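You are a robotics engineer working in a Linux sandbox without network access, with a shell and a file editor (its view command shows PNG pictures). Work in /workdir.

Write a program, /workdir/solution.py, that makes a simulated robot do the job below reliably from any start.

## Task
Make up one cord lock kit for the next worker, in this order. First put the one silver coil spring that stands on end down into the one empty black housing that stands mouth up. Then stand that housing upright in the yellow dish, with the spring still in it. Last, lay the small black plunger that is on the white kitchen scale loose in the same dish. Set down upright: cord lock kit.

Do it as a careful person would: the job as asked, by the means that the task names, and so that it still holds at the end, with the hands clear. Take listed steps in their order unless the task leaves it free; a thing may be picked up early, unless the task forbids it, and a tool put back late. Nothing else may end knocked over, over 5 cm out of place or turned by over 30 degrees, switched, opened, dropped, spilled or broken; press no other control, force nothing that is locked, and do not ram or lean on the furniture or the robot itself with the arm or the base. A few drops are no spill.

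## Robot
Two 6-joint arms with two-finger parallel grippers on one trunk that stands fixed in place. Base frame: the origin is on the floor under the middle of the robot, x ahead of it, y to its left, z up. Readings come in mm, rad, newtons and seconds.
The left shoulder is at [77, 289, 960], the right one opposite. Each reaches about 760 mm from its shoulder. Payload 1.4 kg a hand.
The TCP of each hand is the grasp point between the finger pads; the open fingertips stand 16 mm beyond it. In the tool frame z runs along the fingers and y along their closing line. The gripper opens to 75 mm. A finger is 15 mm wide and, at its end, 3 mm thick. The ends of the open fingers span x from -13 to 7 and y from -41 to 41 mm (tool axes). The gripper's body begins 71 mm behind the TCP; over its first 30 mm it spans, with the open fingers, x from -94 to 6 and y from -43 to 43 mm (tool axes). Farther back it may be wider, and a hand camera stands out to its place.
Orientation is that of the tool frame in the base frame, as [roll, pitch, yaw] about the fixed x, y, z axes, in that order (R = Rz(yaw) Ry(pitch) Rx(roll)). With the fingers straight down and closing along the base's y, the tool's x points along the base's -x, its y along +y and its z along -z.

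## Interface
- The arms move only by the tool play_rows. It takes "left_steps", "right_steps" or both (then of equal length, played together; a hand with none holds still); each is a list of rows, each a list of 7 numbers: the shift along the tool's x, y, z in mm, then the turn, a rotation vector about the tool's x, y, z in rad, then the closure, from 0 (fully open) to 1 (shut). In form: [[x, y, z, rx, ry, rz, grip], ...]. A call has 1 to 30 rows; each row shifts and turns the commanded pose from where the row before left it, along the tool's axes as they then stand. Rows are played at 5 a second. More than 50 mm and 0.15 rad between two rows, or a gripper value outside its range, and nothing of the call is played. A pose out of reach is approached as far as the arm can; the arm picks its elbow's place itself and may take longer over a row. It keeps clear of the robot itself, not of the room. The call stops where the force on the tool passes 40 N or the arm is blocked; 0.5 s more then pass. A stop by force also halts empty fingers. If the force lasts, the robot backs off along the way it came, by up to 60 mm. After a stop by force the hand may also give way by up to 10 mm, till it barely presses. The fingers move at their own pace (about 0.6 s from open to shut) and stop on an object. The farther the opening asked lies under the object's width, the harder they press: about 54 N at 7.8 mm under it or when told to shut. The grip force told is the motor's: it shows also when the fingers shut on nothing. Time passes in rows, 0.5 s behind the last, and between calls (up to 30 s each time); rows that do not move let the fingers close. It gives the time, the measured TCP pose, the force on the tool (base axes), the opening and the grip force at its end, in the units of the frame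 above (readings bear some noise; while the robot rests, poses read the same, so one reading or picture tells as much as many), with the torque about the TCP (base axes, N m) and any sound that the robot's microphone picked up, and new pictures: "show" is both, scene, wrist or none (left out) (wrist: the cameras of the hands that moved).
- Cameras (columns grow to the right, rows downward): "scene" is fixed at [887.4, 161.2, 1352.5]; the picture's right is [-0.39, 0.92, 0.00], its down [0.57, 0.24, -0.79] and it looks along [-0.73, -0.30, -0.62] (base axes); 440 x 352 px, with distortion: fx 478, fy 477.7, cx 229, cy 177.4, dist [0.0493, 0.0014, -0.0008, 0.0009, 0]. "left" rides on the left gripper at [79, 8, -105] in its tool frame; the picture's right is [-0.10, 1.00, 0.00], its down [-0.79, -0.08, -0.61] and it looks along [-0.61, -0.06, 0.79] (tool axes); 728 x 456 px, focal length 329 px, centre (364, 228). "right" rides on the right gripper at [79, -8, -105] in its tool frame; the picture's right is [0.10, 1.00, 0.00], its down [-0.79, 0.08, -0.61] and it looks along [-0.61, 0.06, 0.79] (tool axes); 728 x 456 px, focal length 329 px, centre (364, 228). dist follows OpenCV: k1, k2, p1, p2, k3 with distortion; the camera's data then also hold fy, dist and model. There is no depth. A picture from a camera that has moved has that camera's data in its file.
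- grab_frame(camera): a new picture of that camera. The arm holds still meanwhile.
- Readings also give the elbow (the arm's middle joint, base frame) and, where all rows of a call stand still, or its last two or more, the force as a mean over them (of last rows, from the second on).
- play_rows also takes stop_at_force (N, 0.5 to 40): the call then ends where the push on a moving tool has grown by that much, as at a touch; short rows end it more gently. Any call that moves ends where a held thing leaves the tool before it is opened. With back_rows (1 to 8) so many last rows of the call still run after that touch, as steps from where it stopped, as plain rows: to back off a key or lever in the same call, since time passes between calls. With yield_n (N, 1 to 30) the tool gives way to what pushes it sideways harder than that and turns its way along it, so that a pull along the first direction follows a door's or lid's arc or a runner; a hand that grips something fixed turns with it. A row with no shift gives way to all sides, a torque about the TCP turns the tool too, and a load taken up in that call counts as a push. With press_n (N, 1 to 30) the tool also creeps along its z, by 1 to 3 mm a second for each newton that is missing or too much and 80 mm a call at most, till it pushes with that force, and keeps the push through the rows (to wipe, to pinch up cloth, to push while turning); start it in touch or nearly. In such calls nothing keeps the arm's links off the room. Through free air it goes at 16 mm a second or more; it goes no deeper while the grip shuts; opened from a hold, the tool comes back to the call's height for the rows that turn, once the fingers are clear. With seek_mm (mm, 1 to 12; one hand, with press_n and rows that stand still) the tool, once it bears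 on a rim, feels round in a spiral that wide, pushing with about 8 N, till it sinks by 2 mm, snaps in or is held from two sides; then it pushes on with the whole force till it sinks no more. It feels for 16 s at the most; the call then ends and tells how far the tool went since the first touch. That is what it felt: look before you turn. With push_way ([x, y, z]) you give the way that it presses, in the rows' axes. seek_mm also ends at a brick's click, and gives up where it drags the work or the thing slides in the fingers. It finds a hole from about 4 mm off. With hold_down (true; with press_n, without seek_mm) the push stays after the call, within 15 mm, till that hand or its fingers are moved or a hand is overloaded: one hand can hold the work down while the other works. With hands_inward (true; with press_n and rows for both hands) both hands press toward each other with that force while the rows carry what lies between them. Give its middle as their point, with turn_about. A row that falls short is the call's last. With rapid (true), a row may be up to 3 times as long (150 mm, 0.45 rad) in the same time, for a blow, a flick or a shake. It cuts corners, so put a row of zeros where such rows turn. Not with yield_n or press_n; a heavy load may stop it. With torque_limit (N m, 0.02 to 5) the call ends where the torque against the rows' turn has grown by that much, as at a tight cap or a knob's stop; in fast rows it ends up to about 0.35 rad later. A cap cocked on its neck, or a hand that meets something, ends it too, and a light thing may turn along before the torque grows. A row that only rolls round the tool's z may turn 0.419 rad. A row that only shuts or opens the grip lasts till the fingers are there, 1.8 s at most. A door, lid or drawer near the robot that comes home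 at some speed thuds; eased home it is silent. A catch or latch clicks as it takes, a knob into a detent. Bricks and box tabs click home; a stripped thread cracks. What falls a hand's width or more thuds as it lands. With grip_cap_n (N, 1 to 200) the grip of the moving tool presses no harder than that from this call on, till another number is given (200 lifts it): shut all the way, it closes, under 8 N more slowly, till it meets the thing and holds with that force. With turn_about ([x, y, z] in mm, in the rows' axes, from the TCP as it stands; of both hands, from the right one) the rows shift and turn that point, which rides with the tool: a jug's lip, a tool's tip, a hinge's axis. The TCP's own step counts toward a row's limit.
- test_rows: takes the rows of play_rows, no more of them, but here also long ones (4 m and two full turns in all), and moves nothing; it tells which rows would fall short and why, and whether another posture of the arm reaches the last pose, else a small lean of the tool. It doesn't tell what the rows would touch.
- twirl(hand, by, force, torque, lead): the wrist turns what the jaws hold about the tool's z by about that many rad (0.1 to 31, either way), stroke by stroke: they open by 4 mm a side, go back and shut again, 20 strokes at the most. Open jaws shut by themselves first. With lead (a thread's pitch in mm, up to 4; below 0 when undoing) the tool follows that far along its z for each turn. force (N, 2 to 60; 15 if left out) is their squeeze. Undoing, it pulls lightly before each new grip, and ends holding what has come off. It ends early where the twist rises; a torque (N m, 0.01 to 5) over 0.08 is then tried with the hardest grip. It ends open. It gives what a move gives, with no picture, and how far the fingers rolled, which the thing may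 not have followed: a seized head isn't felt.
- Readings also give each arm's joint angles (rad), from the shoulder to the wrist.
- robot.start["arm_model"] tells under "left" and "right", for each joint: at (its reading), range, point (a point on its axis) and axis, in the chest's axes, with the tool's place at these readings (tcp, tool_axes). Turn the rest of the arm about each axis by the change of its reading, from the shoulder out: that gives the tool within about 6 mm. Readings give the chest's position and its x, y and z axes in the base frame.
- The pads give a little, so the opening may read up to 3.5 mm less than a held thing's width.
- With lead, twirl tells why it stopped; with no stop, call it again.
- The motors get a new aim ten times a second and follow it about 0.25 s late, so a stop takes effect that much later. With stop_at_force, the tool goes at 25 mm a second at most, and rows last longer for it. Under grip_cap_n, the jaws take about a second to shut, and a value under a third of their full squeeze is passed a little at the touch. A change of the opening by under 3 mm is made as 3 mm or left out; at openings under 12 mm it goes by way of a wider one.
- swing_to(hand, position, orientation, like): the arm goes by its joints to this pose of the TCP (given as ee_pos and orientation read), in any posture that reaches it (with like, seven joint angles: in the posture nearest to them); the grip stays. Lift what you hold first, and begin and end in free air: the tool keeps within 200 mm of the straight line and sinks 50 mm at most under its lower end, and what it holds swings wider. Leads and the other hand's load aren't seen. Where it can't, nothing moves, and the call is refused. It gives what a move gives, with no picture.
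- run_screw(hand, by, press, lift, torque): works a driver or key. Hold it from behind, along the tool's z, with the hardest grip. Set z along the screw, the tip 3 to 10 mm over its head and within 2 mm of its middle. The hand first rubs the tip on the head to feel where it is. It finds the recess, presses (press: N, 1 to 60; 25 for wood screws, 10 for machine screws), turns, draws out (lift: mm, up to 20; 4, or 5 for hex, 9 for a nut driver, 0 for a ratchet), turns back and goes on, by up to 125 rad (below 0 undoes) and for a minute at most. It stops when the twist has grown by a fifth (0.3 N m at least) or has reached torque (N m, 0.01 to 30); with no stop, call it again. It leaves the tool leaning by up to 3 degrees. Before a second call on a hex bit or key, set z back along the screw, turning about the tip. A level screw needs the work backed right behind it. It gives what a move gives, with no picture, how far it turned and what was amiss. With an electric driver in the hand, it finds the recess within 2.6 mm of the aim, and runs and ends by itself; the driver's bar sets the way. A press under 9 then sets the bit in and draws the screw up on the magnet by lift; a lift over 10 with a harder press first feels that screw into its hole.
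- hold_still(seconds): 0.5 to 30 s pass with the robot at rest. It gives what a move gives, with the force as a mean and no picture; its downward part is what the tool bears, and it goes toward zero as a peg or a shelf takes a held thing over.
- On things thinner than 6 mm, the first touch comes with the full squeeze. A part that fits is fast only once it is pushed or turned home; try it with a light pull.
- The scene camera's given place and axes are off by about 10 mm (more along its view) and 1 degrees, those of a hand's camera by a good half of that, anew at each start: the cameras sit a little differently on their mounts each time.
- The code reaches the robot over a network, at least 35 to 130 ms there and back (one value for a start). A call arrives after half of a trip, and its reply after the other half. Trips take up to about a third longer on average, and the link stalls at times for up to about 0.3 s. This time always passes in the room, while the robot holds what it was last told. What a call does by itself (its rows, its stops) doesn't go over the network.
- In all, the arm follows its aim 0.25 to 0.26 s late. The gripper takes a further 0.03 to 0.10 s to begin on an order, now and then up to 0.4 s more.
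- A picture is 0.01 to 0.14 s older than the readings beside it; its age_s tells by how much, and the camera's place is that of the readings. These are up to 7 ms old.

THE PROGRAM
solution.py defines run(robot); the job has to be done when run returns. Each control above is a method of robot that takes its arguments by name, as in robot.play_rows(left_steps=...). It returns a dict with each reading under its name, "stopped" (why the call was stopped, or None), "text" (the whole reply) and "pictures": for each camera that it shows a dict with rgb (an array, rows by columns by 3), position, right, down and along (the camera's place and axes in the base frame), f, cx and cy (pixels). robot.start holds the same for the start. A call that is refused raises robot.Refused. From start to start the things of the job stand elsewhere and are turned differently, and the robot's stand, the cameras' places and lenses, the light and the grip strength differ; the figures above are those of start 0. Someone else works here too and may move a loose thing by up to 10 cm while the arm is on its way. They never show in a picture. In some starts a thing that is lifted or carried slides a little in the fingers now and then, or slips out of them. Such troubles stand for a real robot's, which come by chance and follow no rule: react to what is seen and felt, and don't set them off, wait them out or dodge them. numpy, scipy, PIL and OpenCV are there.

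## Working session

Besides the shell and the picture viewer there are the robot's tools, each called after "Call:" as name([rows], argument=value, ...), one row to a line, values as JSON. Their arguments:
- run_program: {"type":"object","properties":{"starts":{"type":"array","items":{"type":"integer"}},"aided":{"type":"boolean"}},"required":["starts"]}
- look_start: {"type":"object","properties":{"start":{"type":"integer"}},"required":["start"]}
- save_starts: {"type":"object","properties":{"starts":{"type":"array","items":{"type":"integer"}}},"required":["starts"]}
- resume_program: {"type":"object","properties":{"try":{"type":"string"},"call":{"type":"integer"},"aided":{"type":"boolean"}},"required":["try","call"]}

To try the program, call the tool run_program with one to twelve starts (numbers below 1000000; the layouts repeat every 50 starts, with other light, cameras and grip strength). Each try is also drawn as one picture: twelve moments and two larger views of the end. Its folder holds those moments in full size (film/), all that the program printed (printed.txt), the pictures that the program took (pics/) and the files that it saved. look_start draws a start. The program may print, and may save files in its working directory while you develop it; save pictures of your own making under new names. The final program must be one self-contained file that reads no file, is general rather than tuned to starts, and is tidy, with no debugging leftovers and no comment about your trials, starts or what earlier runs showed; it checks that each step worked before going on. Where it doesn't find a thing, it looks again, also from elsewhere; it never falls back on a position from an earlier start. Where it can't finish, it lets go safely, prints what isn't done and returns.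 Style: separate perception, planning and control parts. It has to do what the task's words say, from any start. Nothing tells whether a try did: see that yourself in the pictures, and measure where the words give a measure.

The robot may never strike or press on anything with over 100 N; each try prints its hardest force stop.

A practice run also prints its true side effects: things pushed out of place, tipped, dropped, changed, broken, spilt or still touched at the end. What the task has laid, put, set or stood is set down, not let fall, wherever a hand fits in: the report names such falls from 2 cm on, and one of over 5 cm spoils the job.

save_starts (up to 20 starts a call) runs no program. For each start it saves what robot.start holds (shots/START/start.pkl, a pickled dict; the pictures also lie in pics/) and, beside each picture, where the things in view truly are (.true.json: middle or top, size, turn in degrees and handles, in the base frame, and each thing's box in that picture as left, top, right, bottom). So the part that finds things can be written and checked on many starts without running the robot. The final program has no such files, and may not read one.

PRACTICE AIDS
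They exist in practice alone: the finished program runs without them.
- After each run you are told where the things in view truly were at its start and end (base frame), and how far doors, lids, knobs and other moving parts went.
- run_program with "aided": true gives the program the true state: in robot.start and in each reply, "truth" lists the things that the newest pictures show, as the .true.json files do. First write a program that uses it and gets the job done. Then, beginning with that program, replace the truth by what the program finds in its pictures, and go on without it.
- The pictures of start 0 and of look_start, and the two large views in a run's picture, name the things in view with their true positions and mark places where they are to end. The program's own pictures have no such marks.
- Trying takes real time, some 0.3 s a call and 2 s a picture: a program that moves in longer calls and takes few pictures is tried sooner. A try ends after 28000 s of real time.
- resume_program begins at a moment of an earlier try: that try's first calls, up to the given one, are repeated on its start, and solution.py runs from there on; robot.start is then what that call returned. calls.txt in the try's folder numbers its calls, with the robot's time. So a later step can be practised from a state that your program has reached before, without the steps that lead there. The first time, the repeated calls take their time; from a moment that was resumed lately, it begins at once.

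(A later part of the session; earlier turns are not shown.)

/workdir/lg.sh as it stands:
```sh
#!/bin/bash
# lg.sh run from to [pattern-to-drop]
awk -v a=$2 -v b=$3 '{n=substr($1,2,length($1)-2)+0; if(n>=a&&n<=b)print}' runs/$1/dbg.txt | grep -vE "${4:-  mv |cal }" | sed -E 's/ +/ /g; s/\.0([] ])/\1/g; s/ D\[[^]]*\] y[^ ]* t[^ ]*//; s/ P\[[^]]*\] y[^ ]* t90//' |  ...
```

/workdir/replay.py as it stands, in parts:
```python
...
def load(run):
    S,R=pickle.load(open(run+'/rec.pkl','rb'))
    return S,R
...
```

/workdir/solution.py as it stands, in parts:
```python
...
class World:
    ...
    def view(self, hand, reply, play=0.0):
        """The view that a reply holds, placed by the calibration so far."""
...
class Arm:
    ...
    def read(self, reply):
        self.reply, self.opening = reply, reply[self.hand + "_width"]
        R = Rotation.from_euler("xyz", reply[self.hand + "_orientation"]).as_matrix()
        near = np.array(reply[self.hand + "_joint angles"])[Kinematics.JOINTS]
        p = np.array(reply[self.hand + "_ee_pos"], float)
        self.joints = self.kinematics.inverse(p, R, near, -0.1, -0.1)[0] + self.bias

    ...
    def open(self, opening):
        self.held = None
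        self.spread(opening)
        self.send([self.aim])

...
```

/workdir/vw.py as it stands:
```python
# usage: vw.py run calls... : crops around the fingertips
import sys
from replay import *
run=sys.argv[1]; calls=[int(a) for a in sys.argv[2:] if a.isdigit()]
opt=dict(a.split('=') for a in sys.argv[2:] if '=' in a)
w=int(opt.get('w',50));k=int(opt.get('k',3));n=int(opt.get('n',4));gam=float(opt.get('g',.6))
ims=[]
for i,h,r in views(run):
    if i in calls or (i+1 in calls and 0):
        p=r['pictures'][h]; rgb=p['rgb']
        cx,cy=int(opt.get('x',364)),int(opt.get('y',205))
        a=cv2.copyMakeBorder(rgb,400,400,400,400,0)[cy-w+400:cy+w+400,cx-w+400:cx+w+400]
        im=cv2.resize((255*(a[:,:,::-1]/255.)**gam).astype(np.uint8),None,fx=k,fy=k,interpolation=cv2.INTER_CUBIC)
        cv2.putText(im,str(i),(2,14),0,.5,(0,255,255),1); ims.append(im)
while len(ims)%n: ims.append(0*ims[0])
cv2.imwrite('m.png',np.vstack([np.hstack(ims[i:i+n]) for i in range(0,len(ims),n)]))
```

Call:
run_program(starts=[131,132,133,134,100,102,103,104], aided=false)

```text
start 131: the program ran to its end; ended at 556 s after 255 calls; force stops 0; side effects: none; picture: runs/030_start131/film.png
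truly, at the start (base frame, mm): coil spring middle [389.0, -215.0, 758.0], turned 74.0 degrees; housing pocket top [386.0, -161.0, 752.0], turned -81.0 degrees; cord lock housing with spring middle [386.0, -161.0, 762.0], turned -81.0 degrees; yellow dish top [658.0, 4.0, 757.0], turned -78.0 degrees; cord lock plunger middle [429.0, 70.0, 771.0], turned 90.0 degrees; kitchen scale middle [463.0, 100.0, 759.0], turned 90.0 degrees; kitchen scale tare button middle [549.0, 155.0, 769.0], slid to -0.0 (shut 0.0, open 2.0); bottle cap middle [663.0, 250.0, 940.0], turned 90.0 degrees; green drinking bottle middle [663.0, 250.0, 849.0], turned 90.0 degrees; yellow parts dish middle [658.0, 4.0, 769.0], turned -78.0 degrees
truly, at the end (base frame, mm): housing pocket top [653.0, -14.0, 759.0], turned -153.0 degrees; cord lock housing with spring middle [653.0, -14.0, 769.0], turned -153.0 degrees; yellow dish top [658.0, 4.0, 757.0], turned -78.0 degrees; cord lock plunger middle [633.0, 19.0, 760.0], turned 64.0 degrees; bottle cap middle [663.0, 250.0, 940.0], turned 90.0 degrees; kitchen scale middle [463.0, 100.0, 759.0], turned 90.0 degrees; kitchen scale tare button middle [549.0, 155.0, 769.0], slid to -0.0 (shut 0.0, open 2.0); green drinking bottle middle [663.0, 250.0, 849.0], turned 90.0 degrees
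truly, parts that move: kitchen scale tare button slides from 0 (shut) to 2 (open) mm: -0 at the start, -0 to -0 on the way, -0 at the end; cord lock button slides from 0 (shut) to 4 (open) mm: -0 at the start, -0 to -0 on the way, -0 at the end

start 132: the program ran to its end; ended at 434 s after 202 calls; force stops 0; side effects: none; picture: runs/030_start132/film.png
truly, at the start (base frame, mm): coil spring middle [325.0, -170.0, 758.0], turned 165.0 degrees; housing pocket top [362.0, -19.0, 752.0], turned -112.0 degrees; cord lock housing with spring middle [362.0, -19.0, 762.0], turned -112.0 degrees; yellow dish top [480.0, -100.0, 757.0], turned -50.0 degrees; cord lock plunger middle [452.0, 70.0, 771.0], turned 90.0 degrees; kitchen scale middle [486.0, 100.0, 759.0], turned 90.0 degrees; kitchen scale tare button middle [572.0, 155.0, 769.0], slid to -0.0 (shut 0.0, open 2.0); yellow parts dish middle [480.0, -100.0, 769.0], turned -50.0 degrees; bottle cap middle [686.0, 250.0, 940.0], turned 90.0 degrees; green drinking bottle middle [686.0, 250.0, 849.0], turned 90.0 degrees
truly, at the end (base frame, mm): coil spring middle [483.0, -114.0, 768.0], turned 161.0 degrees; housing pocket top [483.0, -115.0, 759.0], turned -156.0 degrees; cord lock housing with spring middle [483.0, -115.0, 769.0], turned -156.0 degrees; yellow dish top [480.0, -100.0, 757.0], turned -49.0 degrees; cord lock plunger middle [465.0, -88.0, 760.0], turned 95.0 degrees; cord lock housing middle [565.0, 477.0, 756.0], turned 79.0 degrees; cord lock plunger middle [556.0, 505.0, 753.0], turned 119.0 degrees; cord lock plunger middle [558.0, 526.0, 755.0], turned 146.0 degrees; cord lock plunger middle [580.0, 459.0, 753.0], turned 169.0 degrees; cord lock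 plunger middle [574.0, 501.0, 759.0], turned -11.0 degrees; cord lock housing middle [590.0, 440.0, 756.0], turned 119.0 degrees; cord lock plunger middle [574.0, 501.0, 753.0], turned -74.0 degrees; cord lock plunger middle [589.0, 489.0, 759.0], turned -151.0 degrees; cord lock plunger middle [577.0, 517.0, 753.0], turned -99.0 degrees; cord lock plunger middle [593.0, 471.0, 753.0], turned 29.0 degrees; cord lock plunger middle [589.0, 489.0, 753.0], turned 72.0 degrees
truly, parts that move: kitchen scale tare button slides from 0 (shut) to 2 (open) mm: -0 at the start, -0 to -0 on the way, -0 at the end

start 133: the program ran to its end; ended at 56 s after 20 calls; force stops 0; side effects: none; picture: runs/030_start133/film.png
truly, at the start (base frame, mm): coil spring middle [421.0, -12.0, 758.0], turned 149.0 degrees; housing pocket top [296.0, -68.0, 752.0], turned -103.0 degrees; cord lock housing with spring middle [296.0, -68.0, 762.0], turned -103.0 degrees; yellow dish top [462.0, -132.0, 757.0], turned 128.0 degrees; cord lock plunger middle [366.0, 127.0, 771.0], turned 90.0 degrees; kitchen scale middle [400.0, 157.0, 759.0], turned 90.0 degrees; yellow parts dish middle [462.0, -132.0, 769.0], turned 128.0 degrees; kitchen scale tare button middle [486.0, 212.0, 769.0], slid to -0.0 (shut 0.0, open 2.0); hand brush middle [700.0, -133.0, 789.0], turned 180.0 degrees; green drinking bottle middle [600.0, 307.0, 849.0], turned 90.0 degrees
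truly, at the end (base frame, mm): coil spring middle [421.0, -12.0, 758.0], turned 149.0 degrees; housing pocket top [296.0, -68.0, 752.0], turned -103.0 degrees; cord lock housing with spring middle [296.0, -68.0, 762.0], turned -103.0 degrees; yellow dish top [462.0, -132.0, 757.0], turned 128.0 degrees; cord lock plunger middle [366.0, 127.0, 771.0], turned 90.0 degrees; kitchen scale middle [400.0, 157.0, 759.0], turned 90.0 degrees; kitchen scale tare button middle [486.0, 212.0, 769.0], slid to -0.0 (shut 0.0, open 2.0); green drinking bottle middle [600.0, 307.0, 849.0], turned 90.0 degrees; yellow parts dish middle [462.0, -132.0, 769.0], turned 128.0 degrees; cord lock housing middle [615.0, 577.0, 756.0], turned 79.0 degrees
truly, parts that move: kitchen scale tare button slides from 0 (shut) to 2 (open) mm: -0 at the start, -0 to -0 on the way, -0 at the end
2 the right arm was stopped: out of reach
5 the right arm was stopped: out of reach
8 the right arm was stopped: out of reach
11 the right arm was stopped: out of reach
14 the right arm was stopped: out of reach
17 the right arm was stopped: out of reach
Not done: the right arm was stopped: out of reach

start 134: the program ran to its end; ended at 306 s after 148 calls; force stops 0; side effects: none; picture: runs/030_start134/film.png
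truly, at the start (base frame, mm): coil spring middle [354.0, -120.0, 758.0], turned 136.0 degrees; housing pocket top [339.0, -192.0, 752.0], turned 69.0 degrees; cord lock housing with spring middle [339.0, -192.0, 762.0], turned 69.0 degrees; yellow dish top [633.0, -111.0, 757.0], turned -172.0 degrees; cord lock plunger middle [366.0, 30.0, 771.0], turned 90.0 degrees; kitchen scale middle [400.0, 60.0, 759.0], turned 90.0 degrees; kitchen scale tare button middle [486.0, 115.0, 769.0], slid to -0.0 (shut 0.0, open 2.0); bottle cap middle [600.0, 210.0, 940.0], turned 90.0 degrees; green drinking bottle middle [600.0, 210.0, 849.0], turned 90.0 degrees; yellow parts dish middle [633.0, -111.0, 769.0], turned -172.0 degrees; hand brush middle [700.0, -230.0, 789.0], turned 180.0 degrees
truly, at the end (base frame, mm): coil spring middle [310.0, -209.0, 755.0], turned 121.0 degrees; housing pocket top [335.0, -193.0, 760.0], turned -147.0 degrees; cord lock housing with spring middle [327.0, -198.0, 760.0], turned -147.0 degrees; yellow dish top [633.0, -111.0, 757.0], turned -172.0 degrees; cord lock plunger middle [366.0, 30.0, 771.0], turned 90.0 degrees; bottle cap middle [600.0, 210.0, 940.0], turned 90.0 degrees; green drinking bottle middle [600.0, 210.0, 849.0], turned 90.0 degrees; kitchen scale tare button middle [486.0, 115.0, 769.0], slid to -0.0 (shut 0.0, open 2.0); kitchen scale middle [400.0, 60.0, 759.0], turned 90.0 degrees; cord lock housing middle [615.0, 527.0, 756.0], turned 79.0 degrees; cord lock plunger middle [630.0, 509.0, 753.0], turned 169.0 degrees; cord lock housing middle [640.0, 490.0, 756.0], turned 119.0 degrees; cord lock plunger middle [624.0, 551.0, 759.0], turned -11.0 degrees; cord lock plunger middle [639.0, 539.0, 759.0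], turned -151.0 degrees
truly, parts that move: kitchen scale tare button slides from 0 (shut) to 2 (open) mm: -0 at the start, -0 to -0 on the way, -0 at the end
124 the housing is no longer in view
146 the housing was not found
Not done: the housing was not found

start 100: the program ran to its end; ended at 429 s after 204 calls; force stops 0; side effects: none; picture: runs/030_start100/film.png
truly, at the start (base frame, mm): coil spring middle [368.0, -2.0, 758.0], turned -159.0 degrees; housing pocket top [412.0, -138.0, 752.0], turned 159.0 degrees; cord lock housing with spring middle [412.0, -138.0, 762.0], turned 159.0 degrees; yellow dish top [511.0, -135.0, 757.0], turned -19.0 degrees; cord lock plunger middle [416.0, 92.0, 771.0], turned 90.0 degrees; kitchen scale middle [450.0, 122.0, 759.0], turned 90.0 degrees; kitchen scale tare button middle [536.0, 177.0, 769.0], slid to -0.0 (shut 0.0, open 2.0); yellow parts dish middle [511.0, -135.0, 769.0], turned -19.0 degrees; bottle cap middle [650.0, 272.0, 940.0], turned 90.0 degrees; green drinking bottle middle [650.0, 272.0, 849.0], turned 90.0 degrees
truly, at the end (base frame, mm): coil spring middle [513.0, -151.0, 768.0], turned 177.0 degrees; housing pocket top [512.0, -151.0, 759.0], turned -160.0 degrees; cord lock housing with spring middle [512.0, -151.0, 769.0], turned -160.0 degrees; yellow dish top [511.0, -135.0, 757.0], turned -19.0 degrees; cord lock plunger middle [524.0, -123.0, 760.0], turned 129.0 degrees; bottle cap middle [650.0, 272.0, 940.0], turned 90.0 degrees; kitchen scale middle [450.0, 122.0, 759.0], turned 90.0 degrees; yellow parts dish middle [511.0, -135.0, 769.0], turned -19.0 degrees; green drinking bottle middle [650.0, 272.0, 849.0], turned 90.0 degrees
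truly, parts that move: kitchen scale tare button slides from 0 (shut) to 2 (open) mm: -0 at the start, -0 to -0 on the way, -0 at the end

start 102: the program ran to its end; ended at 416 s after 201 calls; force stops 0; side effects: none; picture: runs/030_start102/film.png
truly, at the start (base frame, mm): coil spring middle [371.0, -29.0, 758.0], turned 141.0 degrees; housing pocket top [456.0, 94.0, 752.0], turned -141.0 degrees; cord lock housing with spring middle [456.0, 94.0, 762.0], turned -141.0 degrees; yellow dish top [660.0, 175.0, 757.0], turned 138.0 degrees; cord lock plunger middle [416.0, 237.0, 771.0], turned 90.0 degrees; kitchen scale middle [450.0, 267.0, 759.0], turned 90.0 degrees; kitchen scale tare button middle [536.0, 322.0, 769.0], slid to -0.0 (shut 0.0, open 2.0); yellow parts dish middle [660.0, 175.0, 769.0], turned 138.0 degrees; bottle cap middle [650.0, 417.0, 940.0], turned 90.0 degrees; green drinking bottle middle [650.0, 417.0, 849.0], turned 90.0 degrees
truly, at the end (base frame, mm): housing pocket top [645.0, 164.0, 759.0], turned 168.0 degrees; cord lock housing with spring middle [645.0, 164.0, 769.0], turned 168.0 degrees; yellow dish top [660.0, 175.0, 757.0], turned 138.0 degrees; cord lock plunger middle [644.0, 193.0, 760.0], turned 78.0 degrees; kitchen scale middle [450.0, 267.0, 759.0], turned 90.0 degrees; kitchen scale tare button middle [536.0, 322.0, 769.0], slid to -0.0 (shut 0.0, open 2.0); bottle cap middle [650.0, 417.0, 940.0], turned 90.0 degrees; green drinking bottle middle [650.0, 417.0, 849.0], turned 90.0 degrees
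truly, parts that move: kitchen scale tare button slides from 0 (shut) to 2 (open) mm: -0 at the start, -0 to -0 on the way, -0 at the end

start 103: the program ran to its end; ended at 481 s after 224 calls; force stops 0; side effects: none; picture: runs/030_start103/film.png
truly, at the start (base frame, mm): coil spring middle [475.0, -201.0, 758.0], turned 179.0 degrees; housing pocket top [447.0, -139.0, 752.0], turned -134.0 degrees; cord lock housing with spring middle [447.0, -139.0, 762.0], turned -134.0 degrees; yellow dish top [672.0, -126.0, 757.0], turned 67.0 degrees; cord lock plunger middle [416.0, -1.0, 771.0], turned 90.0 degrees; kitchen scale middle [450.0, 29.0, 759.0], turned 90.0 degrees; kitchen scale tare button middle [536.0, 84.0, 769.0], slid to -0.0 (shut 0.0, open 2.0); bottle cap middle [650.0, 179.0, 940.0], turned 90.0 degrees; yellow parts dish middle [672.0, -126.0, 769.0], turned 67.0 degrees; hand brush middle [750.0, -261.0, 789.0], turned 180.0 degrees; green drinking bottle middle [650.0, 179.0, 849.0], turned 90.0 degrees
truly, at the end (base frame, mm): coil spring middle [664.0, -145.0, 768.0], turned -158.0 degrees; housing pocket top [665.0, -144.0, 759.0], turned -163.0 degrees; cord lock housing with spring middle [665.0, -144.0, 769.0], turned -163.0 degrees; yellow dish top [672.0, -126.0, 757.0], turned 67.0 degrees; cord lock plunger middle [648.0, -117.0, 760.0], turned 107.0 degrees; bottle cap middle [650.0, 179.0, 940.0], turned 90.0 degrees
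truly, parts that move: kitchen scale tare button slides from 0 (shut) to 2 (open) mm: -0 at the start, -0 to -0 on the way, -0 at the end

start 104: the program ran to its end; ended at 469 s after 225 calls; force stops 0; side effects: none; picture: runs/030_start104/film.png
truly, at the start (base frame, mm): coil spring middle [298.0, -83.0, 758.0], turned 163.0 degrees; housing pocket top [370.0, -25.0, 752.0], turned -58.0 degrees; cord lock housing with spring middle [370.0, -25.0, 762.0], turned -58.0 degrees; yellow dish top [606.0, 93.0, 757.0], turned -145.0 degrees; cord lock plunger middle [366.0, 175.0, 771.0], turned 90.0 degrees; kitchen scale middle [400.0, 205.0, 759.0], turned 90.0 degrees; kitchen scale tare button middle [486.0, 260.0, 769.0], slid to -0.0 (shut 0.0, open 2.0); bottle cap middle [600.0, 355.0, 940.0], turned 90.0 degrees; yellow parts dish middle [606.0, 93.0, 769.0], turned -145.0 degrees; green drinking bottle middle [600.0, 355.0, 849.0], turned 90.0 degrees
truly, at the end (base frame, mm): housing pocket top [591.0, 85.0, 759.0], turned 159.0 degrees; cord lock housing with spring middle [591.0, 85.0, 769.0], turned 159.0 degrees; yellow dish top [606.0, 93.0, 757.0], turned -145.0 degrees; cord lock plunger middle [599.0, 117.0, 760.0], turned 47.0 degrees; kitchen scale middle [400.0, 205.0, 759.0], turned 90.0 degrees; bottle cap middle [600.0, 355.0, 940.0], turned 90.0 degrees; kitchen scale tare button middle [486.0, 260.0, 769.0], slid to -0.0 (shut 0.0, open 2.0); green drinking bottle middle [600.0, 355.0, 849.0], turned 90.0 degrees
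truly, parts that move: kitchen scale tare button slides from 0 (shut) to 2 (open) mm: -0 at the start, -0 to -0 on the way, -0 at the end; cord lock button slides from 0 (shut) to 4 (open) mm: -0 at the start, -0 to -0 on the way, -0 at the end
```

```bash
cd /workdir; cat t49.py; python t49.py runs/030_start133 1 2 4 5 | cut -c1-900; head -20 runs/030_start133/dbg.txt; python - <<'E'
from replay import *
S,R=load('runs/030_start133')
print({k:v for k,v in S.items() if 'joint' in k or 'ee_pos' in k or 'orient' in k})
print(S['arm_model']['right']['range'])
for i in (0,1): print(R[i][0],np.array(list(R[i][1].values())[0]).round(3))
E
```

```text
import sys
from replay import *
S,R=load(sys.argv[1])
for i in map(int,sys.argv[2:]):
    n,kw,c=R[i-1]
    print(i,n,{k:(len(v) if isinstance(v,list) else v) for k,v in kw.items()})
    print(c['text'][:900])
1 play_rows {'left_steps': 13}
clock: 3.6
left_ee_pos: [279.7, 390.7, 988.6]
left_orientation: [3.136, -0.011, -2.841]
left_contact_force: [-0.5, -0.2, -1.2]
left_mean force: [-1.34, -0.86, -1.01]
left_ft_torque: [0.01, 0.03, 0.06]
left_width: 75.0
left_finger_force: 0.1
left_joint angles: [-0.374, 0.044, 0.0, 1.749, 1.358, 1.578, -0.073]
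left_elbow: [89.0, 311.0, 1224.0]
right_ee_pos: [343.5, -193.0, 969.3]
right_orientation: [-3.131, -0.007, -3.141]
right_contact_force: [-0.1, -0.2, 0.0]
right_mean force: [-0.11, 0.03, 0.07]
right_ft_torque: [-0.02, 0.02, 0.01]
right_width: 75.0
right_finger_force: 0.0
right_joint angles: [0.319, 0.286, 0.0, 1.541, 1.323, 1.578, 0.319]
right_elbow: [150.0, -270.0, 1213.1]
left joints allow a turn about the tool's z of: [2.094, -2.269]
chest position: [-0.1, 0.2, 960.1]
chest axes: [[1.0, 0.0, 0.0], [0.0, 1.0, 0.0], [0.0, 0.0, 1.0]]
2 play_rows {'right_steps': 16}
clock: 6.1
left_ee_pos: [279.7, 390.7, 988.6]
left_orientation: [3.136, -0.011, -2.841]
left_contact_force: [-1.7, -1.8, -0.1]
left_ft_torque: [-0.01, 0.0, 0.05]
left_width: 75.0
left_finger_force: 0.0
left_joint angles: [-0.374, 0.044, 0.0, 1.749, 1.358, 1.578, -0.073]
left_elbow: [89.0, 311.0, 1224.0]
right_ee_pos: [213.7, -266.0, 926.6]
right_orientation: [-3.14, 0.169, -3.038]
right_contact_force: [2.1, 2.1, 1.2]
right_ft_torque: [0.01, -0.03, -0.07]
right_width: 50.0
right_finger_force: 0.1
right_joint angles: [0.209, -0.431, 0.0, 2.358, 1.047, 1.59, 0.105]
right_elbow: [-28.2, -319.1, 1200.1]
right hand out of reach, approached as far as the arm can: row 9 (row 9: the arm would meet the robot's body; short by 14.0 mm and 0.017 rad)
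right joints allow a turn about the tool's z of: [2.094, 0.0]
chest position: [-0.1, 0.2, 960.1]
chest axes: [[1.0, 0.0, 0.0], [0.0, 1.0, 0.0], [0.0, 0.
4 play_rows {'right_steps': 30}
clock: 12.9
left_ee_pos: [279.8, 390.8, 988.6]
left_orientation: [3.136, -0.009, -2.841]
left_contact_force: [-1.7, -0.8, -1.7]
left_ft_torque: [0.02, -0.04, 0.03]
left_width: 75.0
left_finger_force: 0.0
left_joint angles: [-0.374, 0.044, 0.0, 1.749, 1.358, 1.578, -0.073]
left_elbow: [89.0, 311.0, 1224.0]
right_ee_pos: [210.3, -267.9, 944.4]
right_orientation: [-3.133, 0.157, -3.037]
right_contact_force: [0.3, -0.1, -0.2]
right_ft_torque: [0.01, 0.0, 0.0]
right_width: 50.0
right_finger_force: 0.1
right_joint angles: [0.208, -0.44, 0.0, 2.292, 1.134, 1.595, 0.101]
right_elbow: [-30.1, -319.2, 1199.0]
right joints allow a turn about the tool's z of: [2.094, -2.269]
chest position: [-0.1, 0.2, 960.1]
chest axes: [[1.0, 0.0, 0.0], [0.0, 1.0, 0.0], [0.0, 0.0, 1.0]]
5 play_rows {'right_steps': 8}
clock: 14.1
left_ee_pos: [279.8, 390.8, 988.7]
left_orientation: [3.136, -0.009, -2.841]
left_contact_force: [-0.7, -1.3, -1.0]
left_ft_torque: [-0.01, -0.02, 0.03]
left_width: 75.0
left_finger_force: 0.2
left_joint angles: [-0.374, 0.044, 0.0, 1.749, 1.358, 1.578, -0.073]
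left_elbow: [89.0, 311.0, 1224.0]
right_ee_pos: [200.8, -273.9, 938.5]
right_orientation: [-3.135, 0.176, -3.03]
right_contact_force: [0.7, 1.4, 2.0]
right_ft_torque: [-0.02, 0.0, -0.01]
right_width: 50.0
right_finger_force: 0.0
right_joint angles: [0.183, -0.503, 0.0, 2.347, 1.122, 1.59, 0.072]
right_elbow: [-45.0, -319.9, 1191.0]
right hand out of reach, approached as far as the arm can: row 2 (row 2: the arm would meet the robot's body; short by 17.0 mm and 0.017 rad)
right joints allow a turn about the tool's z of: [1.92, 0.0]
chest position: [-0.1, 0.2, 960.1]
chest axes: [[1.0, 0.0, 0.0], [0.0, 1.0, 0.0], [0.0, 0
[1]   mv l 9 False lag [-4.8  2.5 -4.7  1.6 -1.4 -7.4] miss [ 0.0  0.5 -1.4]
[2] TROUBLE the right arm was stopped: out of reach
[4]   mv r 4 True lag [ 1.1  1.8 -9.7 -4.1 -4.8  1.9] miss [-3.5 -1.0 -2.1]
[5] TROUBLE the right arm was stopped: out of reach
[7]   mv r 4 True lag [ 4.7  5.2 -7.1 -0.7  7.1 10.3] miss [-1.9  0.1 -1.1]
[8] TROUBLE the right arm was stopped: out of reach
[10]   mv r 4 True lag [ 8.9 -1.2 -5.3  1.5  4.4  6.2] miss [-0.8 -0.7 -1.5]
[11] TROUBLE the right arm was stopped: out of reach
[13]   mv r 4 True lag [-1.4  8.9 -8.3  6.1 -0.6 -3.4] miss [-0.3  0.2 -1.2]
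[14] TROUBLE the right arm was stopped: out of reach
[16]   mv r 4 True lag [ 6.7  5.4 -5.4 -0.0  5.3  9.5] miss [-1.2 -0.3 -0.9]
[17] TROUBLE the right arm was stopped: out of reach
[19]   mv r 4 True lag [15.4  8.5 -5.9  3.6 12.6 17.2] miss [-0.4 -0.4 -0.7]
[20]   mv r 5 False lag [-1.1  5.1 -8.1  1.6  2.3  0.8] miss [-0.9 -0.7 -1.6]
{'left_ee_pos': [316.5, 103.2, 973.6], 'left_orientation': [-3.138, -0.002, 3.138], 'left_joint angles': [0.579, 0.335, 0.0, 1.457, 1.347, 1.567, 0.574], 'right_ee_pos': [343.5, -192.8, 969.3], 'right_orientation': [-3.131, -0.007, -3.14], 'right_joint angles': [0.319, 0.286, 0.0, 1.541, 1.323, 1.578, 0.319]}
[[-2.58309, 3.01942], [-1.53589, 2.05949], [0.0, 0.0], [0.03491, 3.05433], [-1.53589, 1.53589], [0.03491, 3.10669], [-2.05949, 2.05949]]
play_rows [[ 4.30e+00  3.31e+01 -3.60e+00  5.00e-03 -9.00e-03 -3.20e-02  0.00e+00]
 [ 3.40e+00  3.19e+01 -1.90e+00 -1.00e-03 -1.00e-03 -3.40e-02  0.00e+00]
 [ 2.20e+00  3.19e+01 -1.90e+00 -1.00e-03 -1.00e-03 -3.40e-02  0.00e+00]
 [ 3.40e+00  3.27e+01 -2.30e+00 -4.00e-03  9.00e-03 -3.40e-02  0.00e+00]
 [ 2.00e-01  3.17e+01 -1.90e+00  0.00e+00 -0.00e+00 -3.40e-02  0.00e+00]
 [-1.00e+00  3.17e+01 -1.80e+00  0.00e+00 -1.00e-03 -3.40e-02  0.00e+00]
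 [-2.20e+00  3.16e+01 -2.00e+00  0.00e+00 -1.00e-03 -3.40e-02  0.00e+00]
 [-7.20e+00  3.16e+01  2.00e-01  0.00e+00  1.00e-02 -3.40e-02  0.00e+00]
 [-4.20e+00  3.34e+01 -1.90e+00 -8.00e-03  0.00e+00 -3.40e-02  0.00e+00]
 [ 0.00e+00  0.00e+00  0.00e+00  0.00e+00  0.00e+00  0.00e+00  0.00e+00]
 [ 0.00e+00  0.00e+00  0.00e+00  0.00e+00  0.00e+00  0.00e+00  0.00e+00]
 [ 0.00e+00  0.00e+00  0.00e+00  0.00e+00  0.00e+00  0.00e+00  0.00e+00]
 [ 0.00e+00  0.00e+00  0.00e+00  0.00e+00  0.00e+00  0.00e+00  0.00e+00]]
play_rows [[ 1.28e+01 -8.20e+00  3.20e+00 -1.00e-03 -2.10e-02 -1.10e-02  3.33e-01]
 [ 1.35e+01 -7.90e+00  4.20e+00 -1.00e-03 -2.10e-02 -1.10e-02  3.33e-01]
 [ 1.32e+01 -6.90e+00  3.50e+00 -2.00e-03 -1.60e-02 -1.00e-02  3.33e-01]
 [ 1.36e+01 -6.60e+00  4.50e+00 -1.00e-03 -1.60e-02 -1.00e-02  3.33e-01]
 [ 1.36e+01 -6.50e+00  3.00e+00 -3.00e-03 -1.50e-02 -1.00e-02  3.33e-01]
 [ 1.39e+01 -6.10e+00  4.00e+00 -3.00e-03 -1.50e-02 -1.00e-02  3.33e-01]
 [ 2.76e+01 -1.27e+01  6.50e+00 -3.00e-03 -3.10e-02 -2.00e-02  3.33e-01]
 [ 2.79e+01 -1.27e+01  5.50e+00  1.00e-03 -3.10e-02 -2.00e-02  3.33e-01]
 [ 1.57e+01 -5.20e+00  1.40e+00 -8.00e-03 -1.00e-02 -1.00e-02  3.33e-01]
 [ 1.53e+01 -4.20e+00  2.70e+00 -7.00e-03 -1.00e-02 -1.00e-02  3.33e-01]
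 [ 1.45e+01 -6.00e+00  1.20e+00 -3.00e-03 -1.50e-02 -1.00e-02  3.33e-01]
 [ 1.42e+01 -4.70e+00  2.50e+00 -1.00e-03 -1.60e-02 -1.00e-02  3.33e-01]
 [ 0.00e+00  0.00e+00  0.00e+00  0.00e+00  0.00e+00  0.00e+00  3.33e-01]
 [ 0.00e+00  0.00e+00  0.00e+00  0.00e+00  0.00e+00  0.00e+00  3.33e-01]
 [ 0.00e+00  0.00e+00  0.00e+00  0.00e+00  0.00e+00  0.00e+00  3.33e-01]
 [ 0.00e+00  0.00e+00  0.00e+00  0.00e+00  0.00e+00  0.00e+00  3.33e-01]]
```

```bash
cd /workdir && ./lg.sh 030_start134 84 126 "cal "
```

```text
[84] see spring [ 0.3 -0.5 -0] 0 0.12
[85] mv r 3 True lag [-2.1 -7.4 4.4 -3.2 -4.2 -0.9] miss [-0.3 -0.7 -0.6]
[86] mv r 8 False lag [ -2.2 24.5 10.6 -23.9 -4.1 -0.9] miss [-0.4 0 6.6]
[86] feel spring 0.63 [-3 -0.7 4.7]
[87] see spring [-0.6 -0 0] 0 0.14
[87] felt -1.73 749.28 [-0.3 -0.2 0.7]
[88] mv r 3 True lag [ 0.1 -7.2 5.2 -0.5 -2.6 0.9] miss [ 0.7 -1.1 -0.4]
[89] see spring [0.4 0.5 0] 0 0.21
[89] take spring miss [-0.3 1 0.4]
[90] mv r 1 True lag [-0.7 -6.6 4 -2.6 -0.6 1.8] miss [-0.3 -0.3 -0.2]
[91] see spring [-0.3 -0.1 0] 0 0.15
[91] take spring miss [ 0.2 0.4 -0]
[92] gripped spring 5.40 8.10 [ 0.3 0 25.5]
[93] mv r 5 False lag [ 0.9 -11.2 -8.8 2.2 -0.4 1.7] miss [-1.3 -0.8 1.2]
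[95] mv r 4 False lag [ -5.2 -13.4 12 -11.8 -3.4 -1.6] miss [-0.1 0.3 1.7]
[96] see housing [ 0.8 -0.7 0] 22 0.75 glint 0.32
[97] mv r 4 True lag [-2.4 -3.1 4.9 -7.6 0.1 -1.1] miss [-0.5 0.5 1.2]
[98] slide 0.21
[98] mouth (array([-0.7, 0.8, -0]), 26)
[98] aim [-0.3 0.7 13.1]
[99] mv r 2 True lag [-2.5 -3.7 0.4 0.6 -2.1 0.2] miss [-0.3 0 -0.3]
[100] slide -10.58
[100] mouth (array([-0.3, -0.2, 0]), 17)
[100] aim [-0.4 0 6.2]
[101] mv r 6 False lag [ -1.7 18.5 5.5 -14.1 -1.6 -1.2] miss [-1.6 0.1 2.8]
[101] sink 4.50 False -1.59 1.72
[103] mv r 2 False lag [-2 14.7 1.8 -6.2 -0.9 0.9] miss [-2.2 0.1 0.7]
[103] sink 5.50 False -2.17 4.81
[105] mv r 6 False lag [ -0.1 -14.3 -5.9 4.3 -0.6 0.5] miss [-0 -0.8 0.3]
[106] mv r 1 False lag [ -1.4 -11.1 -8.3 7.8 -0.2 -0.2] miss [ 0.3 -0.3 0.6]
[107] see housing [-8 -3.3 0] 30 0.59 glint 0.66
[108] mv r 4 True lag [-0 -3.1 3.5 -0.9 -1 0.6] miss [ 0.7 -0.6 0.5]
[109] slide 3.38
[109] mouth (array([-0.1, 0.6, 0]), 25)
[109] aim [ 0.1 1.2 12.8]
[110] mv r 2 True lag [-0.2 -5.1 1.7 -0 -1.5 -0.8] miss [-0.2 -0.4 -0.5]
[111] slide 3.39
[111] mouth (array([-1.0, -0.7, 0]), 19)
[111] aim [0.7 0 5.8]
[112] mv r 6 False lag [-0 11.1 4.6 -4 -1.3 -0.6] miss [-0.8 -0 0.1]
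[112] sink 4.50 False -0.75 4.39
[114] mv r 1 True lag [-3.6 -0.5 5.1 -8.4 -2.1 -1.3] miss [-0 1.1 1.8]
[114] sink 5.80 True 0.00 4.03
[118] mv r 4 False lag [ -2 -12.9 -6.6 3.4 -0.5 -0.3] miss [-0.3 0.4 0.2]
[119] see housing NOT FOUND 0.36
[120] mv r 15 False lag [ -4.6 -19.7 14.3 -8.3 -2.9 2.9] miss [ 1 -0.2 -0.3]
[121] mv r 1 False lag [-2.8 6.5 9.3 -3.8 0.1 4.1] miss [ 0.5 -0.3 -0.7]
[122] see housing NOT FOUND 0.33
[123] mv r 4 True lag [-0.2 -2 -3.1 0.8 -0.9 2.5] miss [-1.4 -0.1 -0.7]
[124] see housing NOT FOUND 0.30
[124] TROUBLE the housing is no longer in view
[126] mv r 2 False lag [ -0.2 -3.7 -19.9 10.5 -1.8 0.7] miss [-2.3 -0 0.2]
```

```bash
cd /workdir && python vw.py runs/030_start134 96 98 100 102 104 107 109 111 113 115 117 119 w=45 k=3 n=4 y=175
```

```text
(no output)
```

View /workdir/m.png

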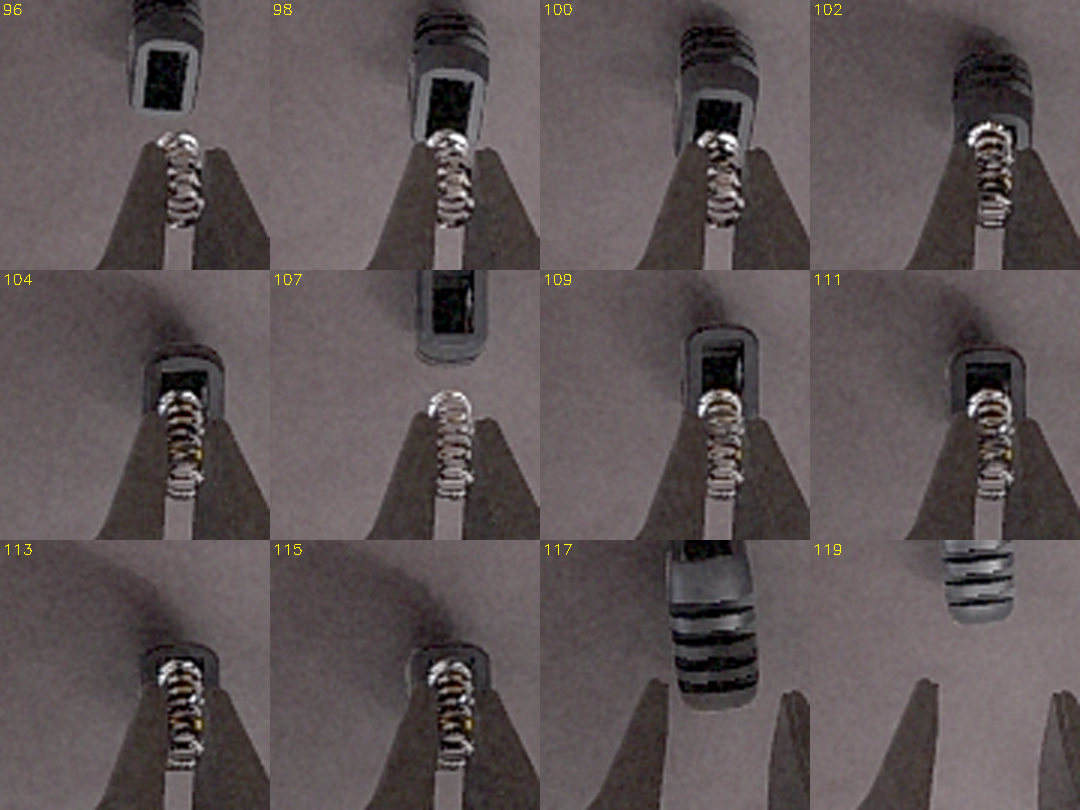

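```bash
cd /workdir && for d in runs/027*; do echo $d; awk '/  mv /{last=$0} /aim /{if(prev~/aim/&&0)print} /^\[[0-9]+\] ENTRY/{print first} /  mv .* False/{ if(hov){first=$0;hov=0} } /  mv .* True/{hov=1}' $d/dbg.txt | sed -E 's/ +/ /g' | cut -c1-110; done; for d in runs/029* runs/030*; do echo $d; grep -B1 "sink 4.50" $d/dbg.txt | grep mv | sed -E 's/ +/ /g'; done
```

```text
runs/027_start101
[141] mv r 5 False lag [ 1.4 12.9 7.2 -10.9 1.2 3.1] miss [-0.2 0.2 1.7]
[166] mv r 6 False lag [ 2.1 9.6 9.2 -10.8 0.9 1.4] miss [ 0.3 -0.1 1.2]
[185] mv r 6 False lag [ 1.9 10.2 11.4 -13.7 1.1 2.4] miss [0.5 0.0 2.2]
[208] mv r 6 False lag [ 2.2 7.6 9.6 -10.4 -1.3 -2.2] miss [ 0.1 -0.1 0.3]
[235] mv r 6 False lag [ 1.8 8.7 11.5 -11.1 0.5 2.7] miss [ 0.6 -0.0 1.0]
[260] mv r 6 False lag [ 1.2 5.9 15.1 -14.5 -2.0 3.0] miss [ 0.6 -0.1 1.2]
runs/027_start108
[108] mv r 5 False lag [-1.2 14.4 2.7 -2.0 -1.3 -2.1] miss [ 0.2 -0.1 1.2]
[133] mv r 6 False lag [-0.8 15.0 3.8 -4.3 0.4 -3.2] miss [ 0.2 -0.1 1.8]
[152] mv r 5 False lag [ 0.1 16.5 0.3 1.9 0.6 -2.9] miss [ 0.6 -0.1 1.4]
[183] mv r 6 False lag [-2.1 13.3 7.7 -4.8 -2.6 -5.4] miss [ 0.9 -0.1 1.6]
[202] mv r 6 False lag [-1.3 14.9 1.6 -0.4 -0.2 0.4] miss [ 0.2 -0.3 1.0]
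[221] mv r 6 False lag [-1.1 13.2 4.1 -3.8 0.1 -0.0] miss [0.5 0.1 1.3]
runs/027_start114
[100] mv r 6 False lag [ 0.8 15.4 -1.3 -2.8 2.1 1.8] miss [0.6 0.5 1.2]
[121] mv r 5 False lag [ 1.4 10.8 -1.6 -1.1 2.1 1.2] miss [-0.1 0.1 -0.9]
[148] mv r 6 False lag [ 1.3 17.3 -4.7 0.2 0.7 0.2] miss [0.1 0.3 0.7]
[177] mv r 5 False lag [ 2.7 16.3 -1.3 1.4 2.5 0.4] miss [ 1.3 -0.4 1.2]
[196] mv r 5 False lag [ 1.4 15.7 -5.8 0.0 0.9 -1.6] miss [-0.4 0.6 -0.1]
[211] mv r 6 False lag [ 1.9 17.7 -8.3 3.3 1.5 1.6] miss [-0.1 0.3 -0.3]
runs/027_start116
runs/027_start119
[166] mv r 7 False lag [-2.3 13.8 -1.0 -2.8 -1.9 -3.3] miss [-0.4 -0.1 0.3]
[191] mv r 6 False lag [-1.4 18.2 -8.7 1.3 -0.5 -2.5] miss [-0.6 -0.0 0.6]
[214] mv r 6 False lag [-2.9 18.4 -8.2 0.8 -1.9 -2.7] miss [-0.9 0.5 0.5]
[243] mv r 7 False lag [-2.4 18.3 -3.2 0.8 1.4 -6.2] miss [1.0 0.1 1.5]
[260] mv r 6 False lag [-2.1 21.4 5.3 0.8 -1.3 -4.4] miss [ 4.3 -0.1 4.6]
[269] mv r 5 False lag [ -2.9 24.5 -0.3 -15.8 -1.3 -0.4] miss [-1.2 -0.2 5.6]
runs/027_start122
[108] mv r 6 False lag [-2.7 13.3 -0.9 -4.2 -3.3 -3.4] miss [0.6 0.3 1.1]
[131] mv r 5 False lag [-1.1 17.5 -5.6 -0.6 -3.9 1.1] miss [-0.1 0.3 1.4]
[160] mv r 5 False lag [-2.7 16.6 -2.8 -3.1 -1.6 -0.2] miss [0.3 0.8 2.2]
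[179] mv r 6 False lag [-0.9 15.1 -5.3 2.4 -3.1 -2.1] miss [ 0.3 -0.0 0.7]
[208] mv r 6 False lag [-1.6 15.8 -4.1 -4.7 -1.8 0.8] miss [-0.7 0.7 1.9]
[237] mv r 6 False lag [-1.6 17.5 -5.1 1.0 -3.0 2.2] miss [0.5 0.5 2.1]
runs/029_start116
[118] mv r 6 False lag [ 2.3 10.7 2.8 -5.6 -2.5 -1.0] miss [-1.5 -0.5 -0.1]
runs/029_start120
[99] mv r 6 False lag [-0.3 10.8 4.4 -4.5 -2.2 -3.2] miss [0.6 0.4 0.3]
runs/029_start121
[99] mv r 6 False lag [-1.3 9.2 5.0 -5.1 2.3 -1.7] miss [-0.2 -0.4 -0.6]
runs/029_start124
[100] mv r 5 False lag [ -0.8 11.0 11.1 -18.3 -0.9 -3.6] miss [-1.2 -0.4 1.8]
[111] mv r 6 False lag [ -0.6 9.5 15.5 -12.6 -1.2 -3.2] miss [1.2 0.3 1.5]
runs/029_start126
[133] mv r 5 False lag [-3.2 14.1 -1.9 -5.3 -1.9 -5.9] miss [-1.4 0.4 -0.1]
runs/029_start128
[116] mv l 6 False lag [ 0.3 10.6 6.3 -6.1 2.3 1.2] miss [-0.7 0.1 0.3]
runs/029_start129
[115] mv r 6 False lag [-4.0 14.9 -0.1 1.1 -1.7 -3.9] miss [0.3 0.3 1.0]
runs/029_start130
[103] mv l 6 False lag [ 0.2 13.4 4.5 -6.6 -0.8 -2.2] miss [0.1 0.3 2.0]
runs/030_start100
[101] mv r 6 False lag [-3.5 12.3 0.5 0.0 -1.5 -4.0] miss [0.4 0.5 0.2]
runs/030_start102
[103] mv l 6 False lag [-2.9 15.8 -0.4 1.2 -1.9 -0.0] miss [ 0.1 -0.4 0.6]
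runs/030_start103
[106] mv r 7 False lag [ -1.1 9.8 19.2 -16.6 -0.6 -0.6] miss [1.8 0.6 2.9]
[117] mv r 6 False lag [ 1.0 10.0 12.3 -7.0 -0.1 -3.2] miss [ 1.6 -0.2 1.2]
runs/030_start104
[95] mv r 5 False lag [-0.8 11.6 4.7 -3.2 -3.6 -0.8] miss [-1.1 -0.1 0.7]
runs/030_start131
[110] mv r 6 False lag [-1.0 17.1 -3.1 0.9 0.3 -0.5] miss [-0.5 0.4 1.1]
runs/030_start132
[99] mv r 6 False lag [ -2.5 19.0 -13.3 6.0 0.9 1.4] miss [-1.2 0.3 0.0]
runs/030_start133
runs/030_start134
[101] mv r 6 False lag [ -1.7 18.5 5.5 -14.1 -1.6 -1.2] miss [-1.6 0.1 2.8]
[112] mv r 6 False lag [-0.0 11.1 4.6 -4.0 -1.3 -0.6] miss [-0.8 -0.0 0.1]
```

```bash
cd /workdir && ./lg.sh 029_start124 88 116 "cal |slide"; ./lg.sh 030_start103 92 120 "cal |slide"; python vw.py runs/029_start124 97 99 101 103 108 110 112 114 w=30 k=4 n=4 y=175; cp m.png m1.png;  python vw.py runs/030_start103 101 103 105 107 112 114 116 118 w=30 k=4 n=4 y=175; python -c "
import cv2,numpy as np
cv2.imwrite('m.png',np.vstack([cv2.imread('m1.png'),cv2.imread('m.png')]))"
```

```text
[88] mv r 5 False lag [ 2.3 -15.7 -2.8 -1.7 2.6 2.4] miss [-0.7 -1 0.4]
[90] mv r 4 False lag [-1.8 9.3 1.3 -3.2 -4.5 0.3] miss [ 0.5 -1.8 1.7]
[91] see housing [ 0.3 -1 0] 18 0.79 glint 0.42
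[92] mv r 4 True lag [-1.3 -1.6 1.1 -1.8 -0.1 -0.4] miss [-0.2 -0 0.4]
[93] mouth (array([-0.1, 0.4, -0]), 27)
[93] aim [-0.2 0.9 12.4]
[94] mv r 2 True lag [ 0.8 -3.7 3.5 -6.8 -0.8 0.3] miss [-0.8 -1 0.2]
[95] mouth (array([-0.1, -0.1, 0]), 16)
[95] aim [-0.8 0.9 5.8]
[97] mouth (array([1.0, 0.3, 0]), 20)
[97] aim [ 0.4 -0.8 6]
[99] mouth (array([0.0, 0.3, 0]), 16)
[99] aim [-1 -0.1 5.3]
[100] mv r 5 False lag [ -0.8 11 11.1 -18.3 -0.9 -3.6] miss [-1.2 -0.4 1.8]
[100] sink 4.50 False -1.32 2.71
[102] mv r 2 False lag [ -1 7.2 11.6 -23.6 -1 -3.9] miss [1.6 0.5 3.1]
[102] sink 5.50 False 1.58 2.43
[104] mv r 5 False lag [ -1.7 -21.5 -0.7 -0.1 -1 -2.1] miss [-0.2 0.3 -1.6]
[105] mv r 1 False lag [ -0.6 -15 4 7.3 0.2 -1.4] miss [-0.5 0 -1.2]
[106] see housing [1.7 2.3 0] 19 0.79 glint 0.41
[107] mv r 3 True lag [-1.7 -2.3 3.6 -6.1 -2.6 -4.1] miss [-0.2 0.1 0.7]
[108] mouth (array([-0.4, -0.1, -0]), 27)
[108] aim [-0.1 -0.1 12.7]
[109] mv r 2 True lag [-0 -3.2 2.7 -3.1 -0.8 -4.1] miss [ 0.1 -0.3 -0.1]
[110] mouth (array([ 0.2, -0.6, 0]), 20)
[110] aim [ 0.4 -0.1 6]
[111] mv r 6 False lag [ -0.6 9.5 15.5 -12.6 -1.2 -3.2] miss [1.2 0.3 1.5]
[111] sink 4.50 False 1.23 3.05
[113] mv r 2 True lag [-0.3 -5.8 7.9 -4.9 -1.3 -2.4] miss [ 1.1 0 -0]
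[113] sink 5.80 True 1.10 5.82
[115] mv r 1 True lag [-1.4 -6.7 5.7 -5.5 -1 -3.3] miss [-0.2 0.3 -0.7]
[115] sink 5.80 True -0.30 6.53
[92] mv r 5 False lag [ 0.7 -15 -6.1 2.6 2.1 2.2] miss [-0.3 0.1 -0.2]
[94] mv r 4 False lag [ 5.9 -10.6 2 0 3 0.4] miss [ 0 -0.7 -0.3]
[95] see housing [0 1.3 0] 25 0.77 glint 0.42
[96] mv r 3 True lag [ 1.3 -5.2 -0.8 -1.7 0.8 -1] miss [-1 -0.3 -1.4]
[97] mouth (array([0.5, 0.3, 0]), 21)
[97] aim [-1.6 0.5 10.4]
[98] mv r 2 True lag [ 1.2 -3.3 -3.1 -0.8 -1.7 -1.7] miss [-1.1 -0.6 -0.8]
[99] mouth (array([0.3, 0.1, 0]), 15)
[99] aim [-1.3 0.7 4.8]
[101] mouth (array([-1.2, -1.6, 0]), 21)
[101] aim [ 0.8 -1.8 6.6]
[102] mv r 1 True lag [ 0.6 -1.3 -0.4 -2 1.3 1.3] miss [-0 0.1 0.6]
[103] mouth (array([ 0.6, -0.6, 0]), 19)
[103] aim [-0.2 -0.7 6.6]
[105] mouth (array([-0.3, 0.1, -0]), 24)
[105] aim [1.2 0.3 7.6]
[106] mv r 7 False lag [ -1.1 9.8 19.2 -16.6 -0.6 -0.6] miss [1.8 0.6 2.9]
[106] sink 4.50 False 1.85 1.55
[108] mv r 5 False lag [ -0.1 -14.7 -8.5 4.2 -0.1 0.6] miss [-0.3 -0.4 -0.3]
[109] mv r 1 False lag [ -2.3 -16.1 0.7 -2.2 2.1 8.3] miss [ 0.9 -0 1.2]
[110] see housing [ 0.5 -0.4 0] 24 0.79 glint 0.46
[111] mv r 3 True lag [ 0.2 -1.3 -0.1 0.8 -0.9 1.4] miss [ 0.7 -0.1 0.4]
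[112] mouth (array([-0.3, 0.4, -0]), 28)
[112] aim [ 0.8 0.5 12.2]
[113] mv r 2 True lag [ 1.1 -3.1 0.4 -1.4 0.2 1.1] miss [-0.1 -0.2 -0.2]
[114] mouth (array([ 0.2, 0.1, -0]), 19)
[114] aim [0.2 0.3 5.7]
[116] mouth (array([-0.6, 0.2, -0]), 20)
[116] aim [ 0.5 -0.1 6.9]
[117] mv r 6 False lag [ 1 10 12.3 -7 -0.1 -3.2] miss [ 1.6 -0.2 1.2]
[117] sink 4.50 False 1.70 3.29
[119] mv r 2 True lag [ 0.6 -6.5 6.5 -5.1 -1 2.2] miss [ 0.5 -0.5 -0.2]
[119] sink 5.80 True 0.49 5.98
```

View /workdir/m.png

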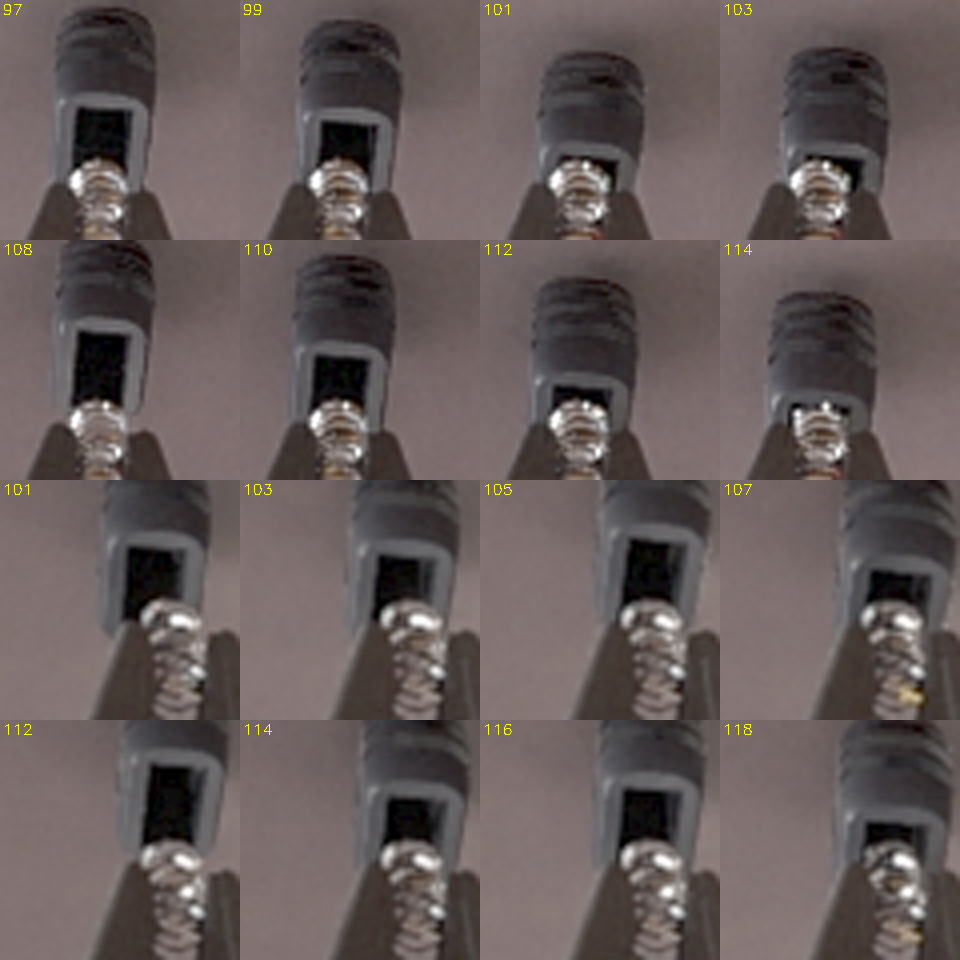

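```bash
cd /workdir && cat > t67.py <<'E'
from replay import *
G={};exec(open('solution.py').read(),G)
S,R=load('runs/030_start133')
W=G['World'](S)
vs=[G['View'](S['pictures']['scene'])]+[W.view(h,S) for h in G['HANDS']]
for v in vs: print(G['locate_scale'](v,750))
ims=[cv2.resize(v.rgb[:,:,::-1].astype(np.uint8),(570,456)) if i==0 else v.rgb[:,:,::-1].astype(np.uint8) for i,v in enumerate(vs)]
cv2.imwrite('m.png',np.hstack(ims[:2]))
E
python t67.py; ls shots | wc -l
```

```text
[ 300.0 -265.0    2.4]
[385.0 135.0   0.0]
[390.0 165.0   0.0]
35
```

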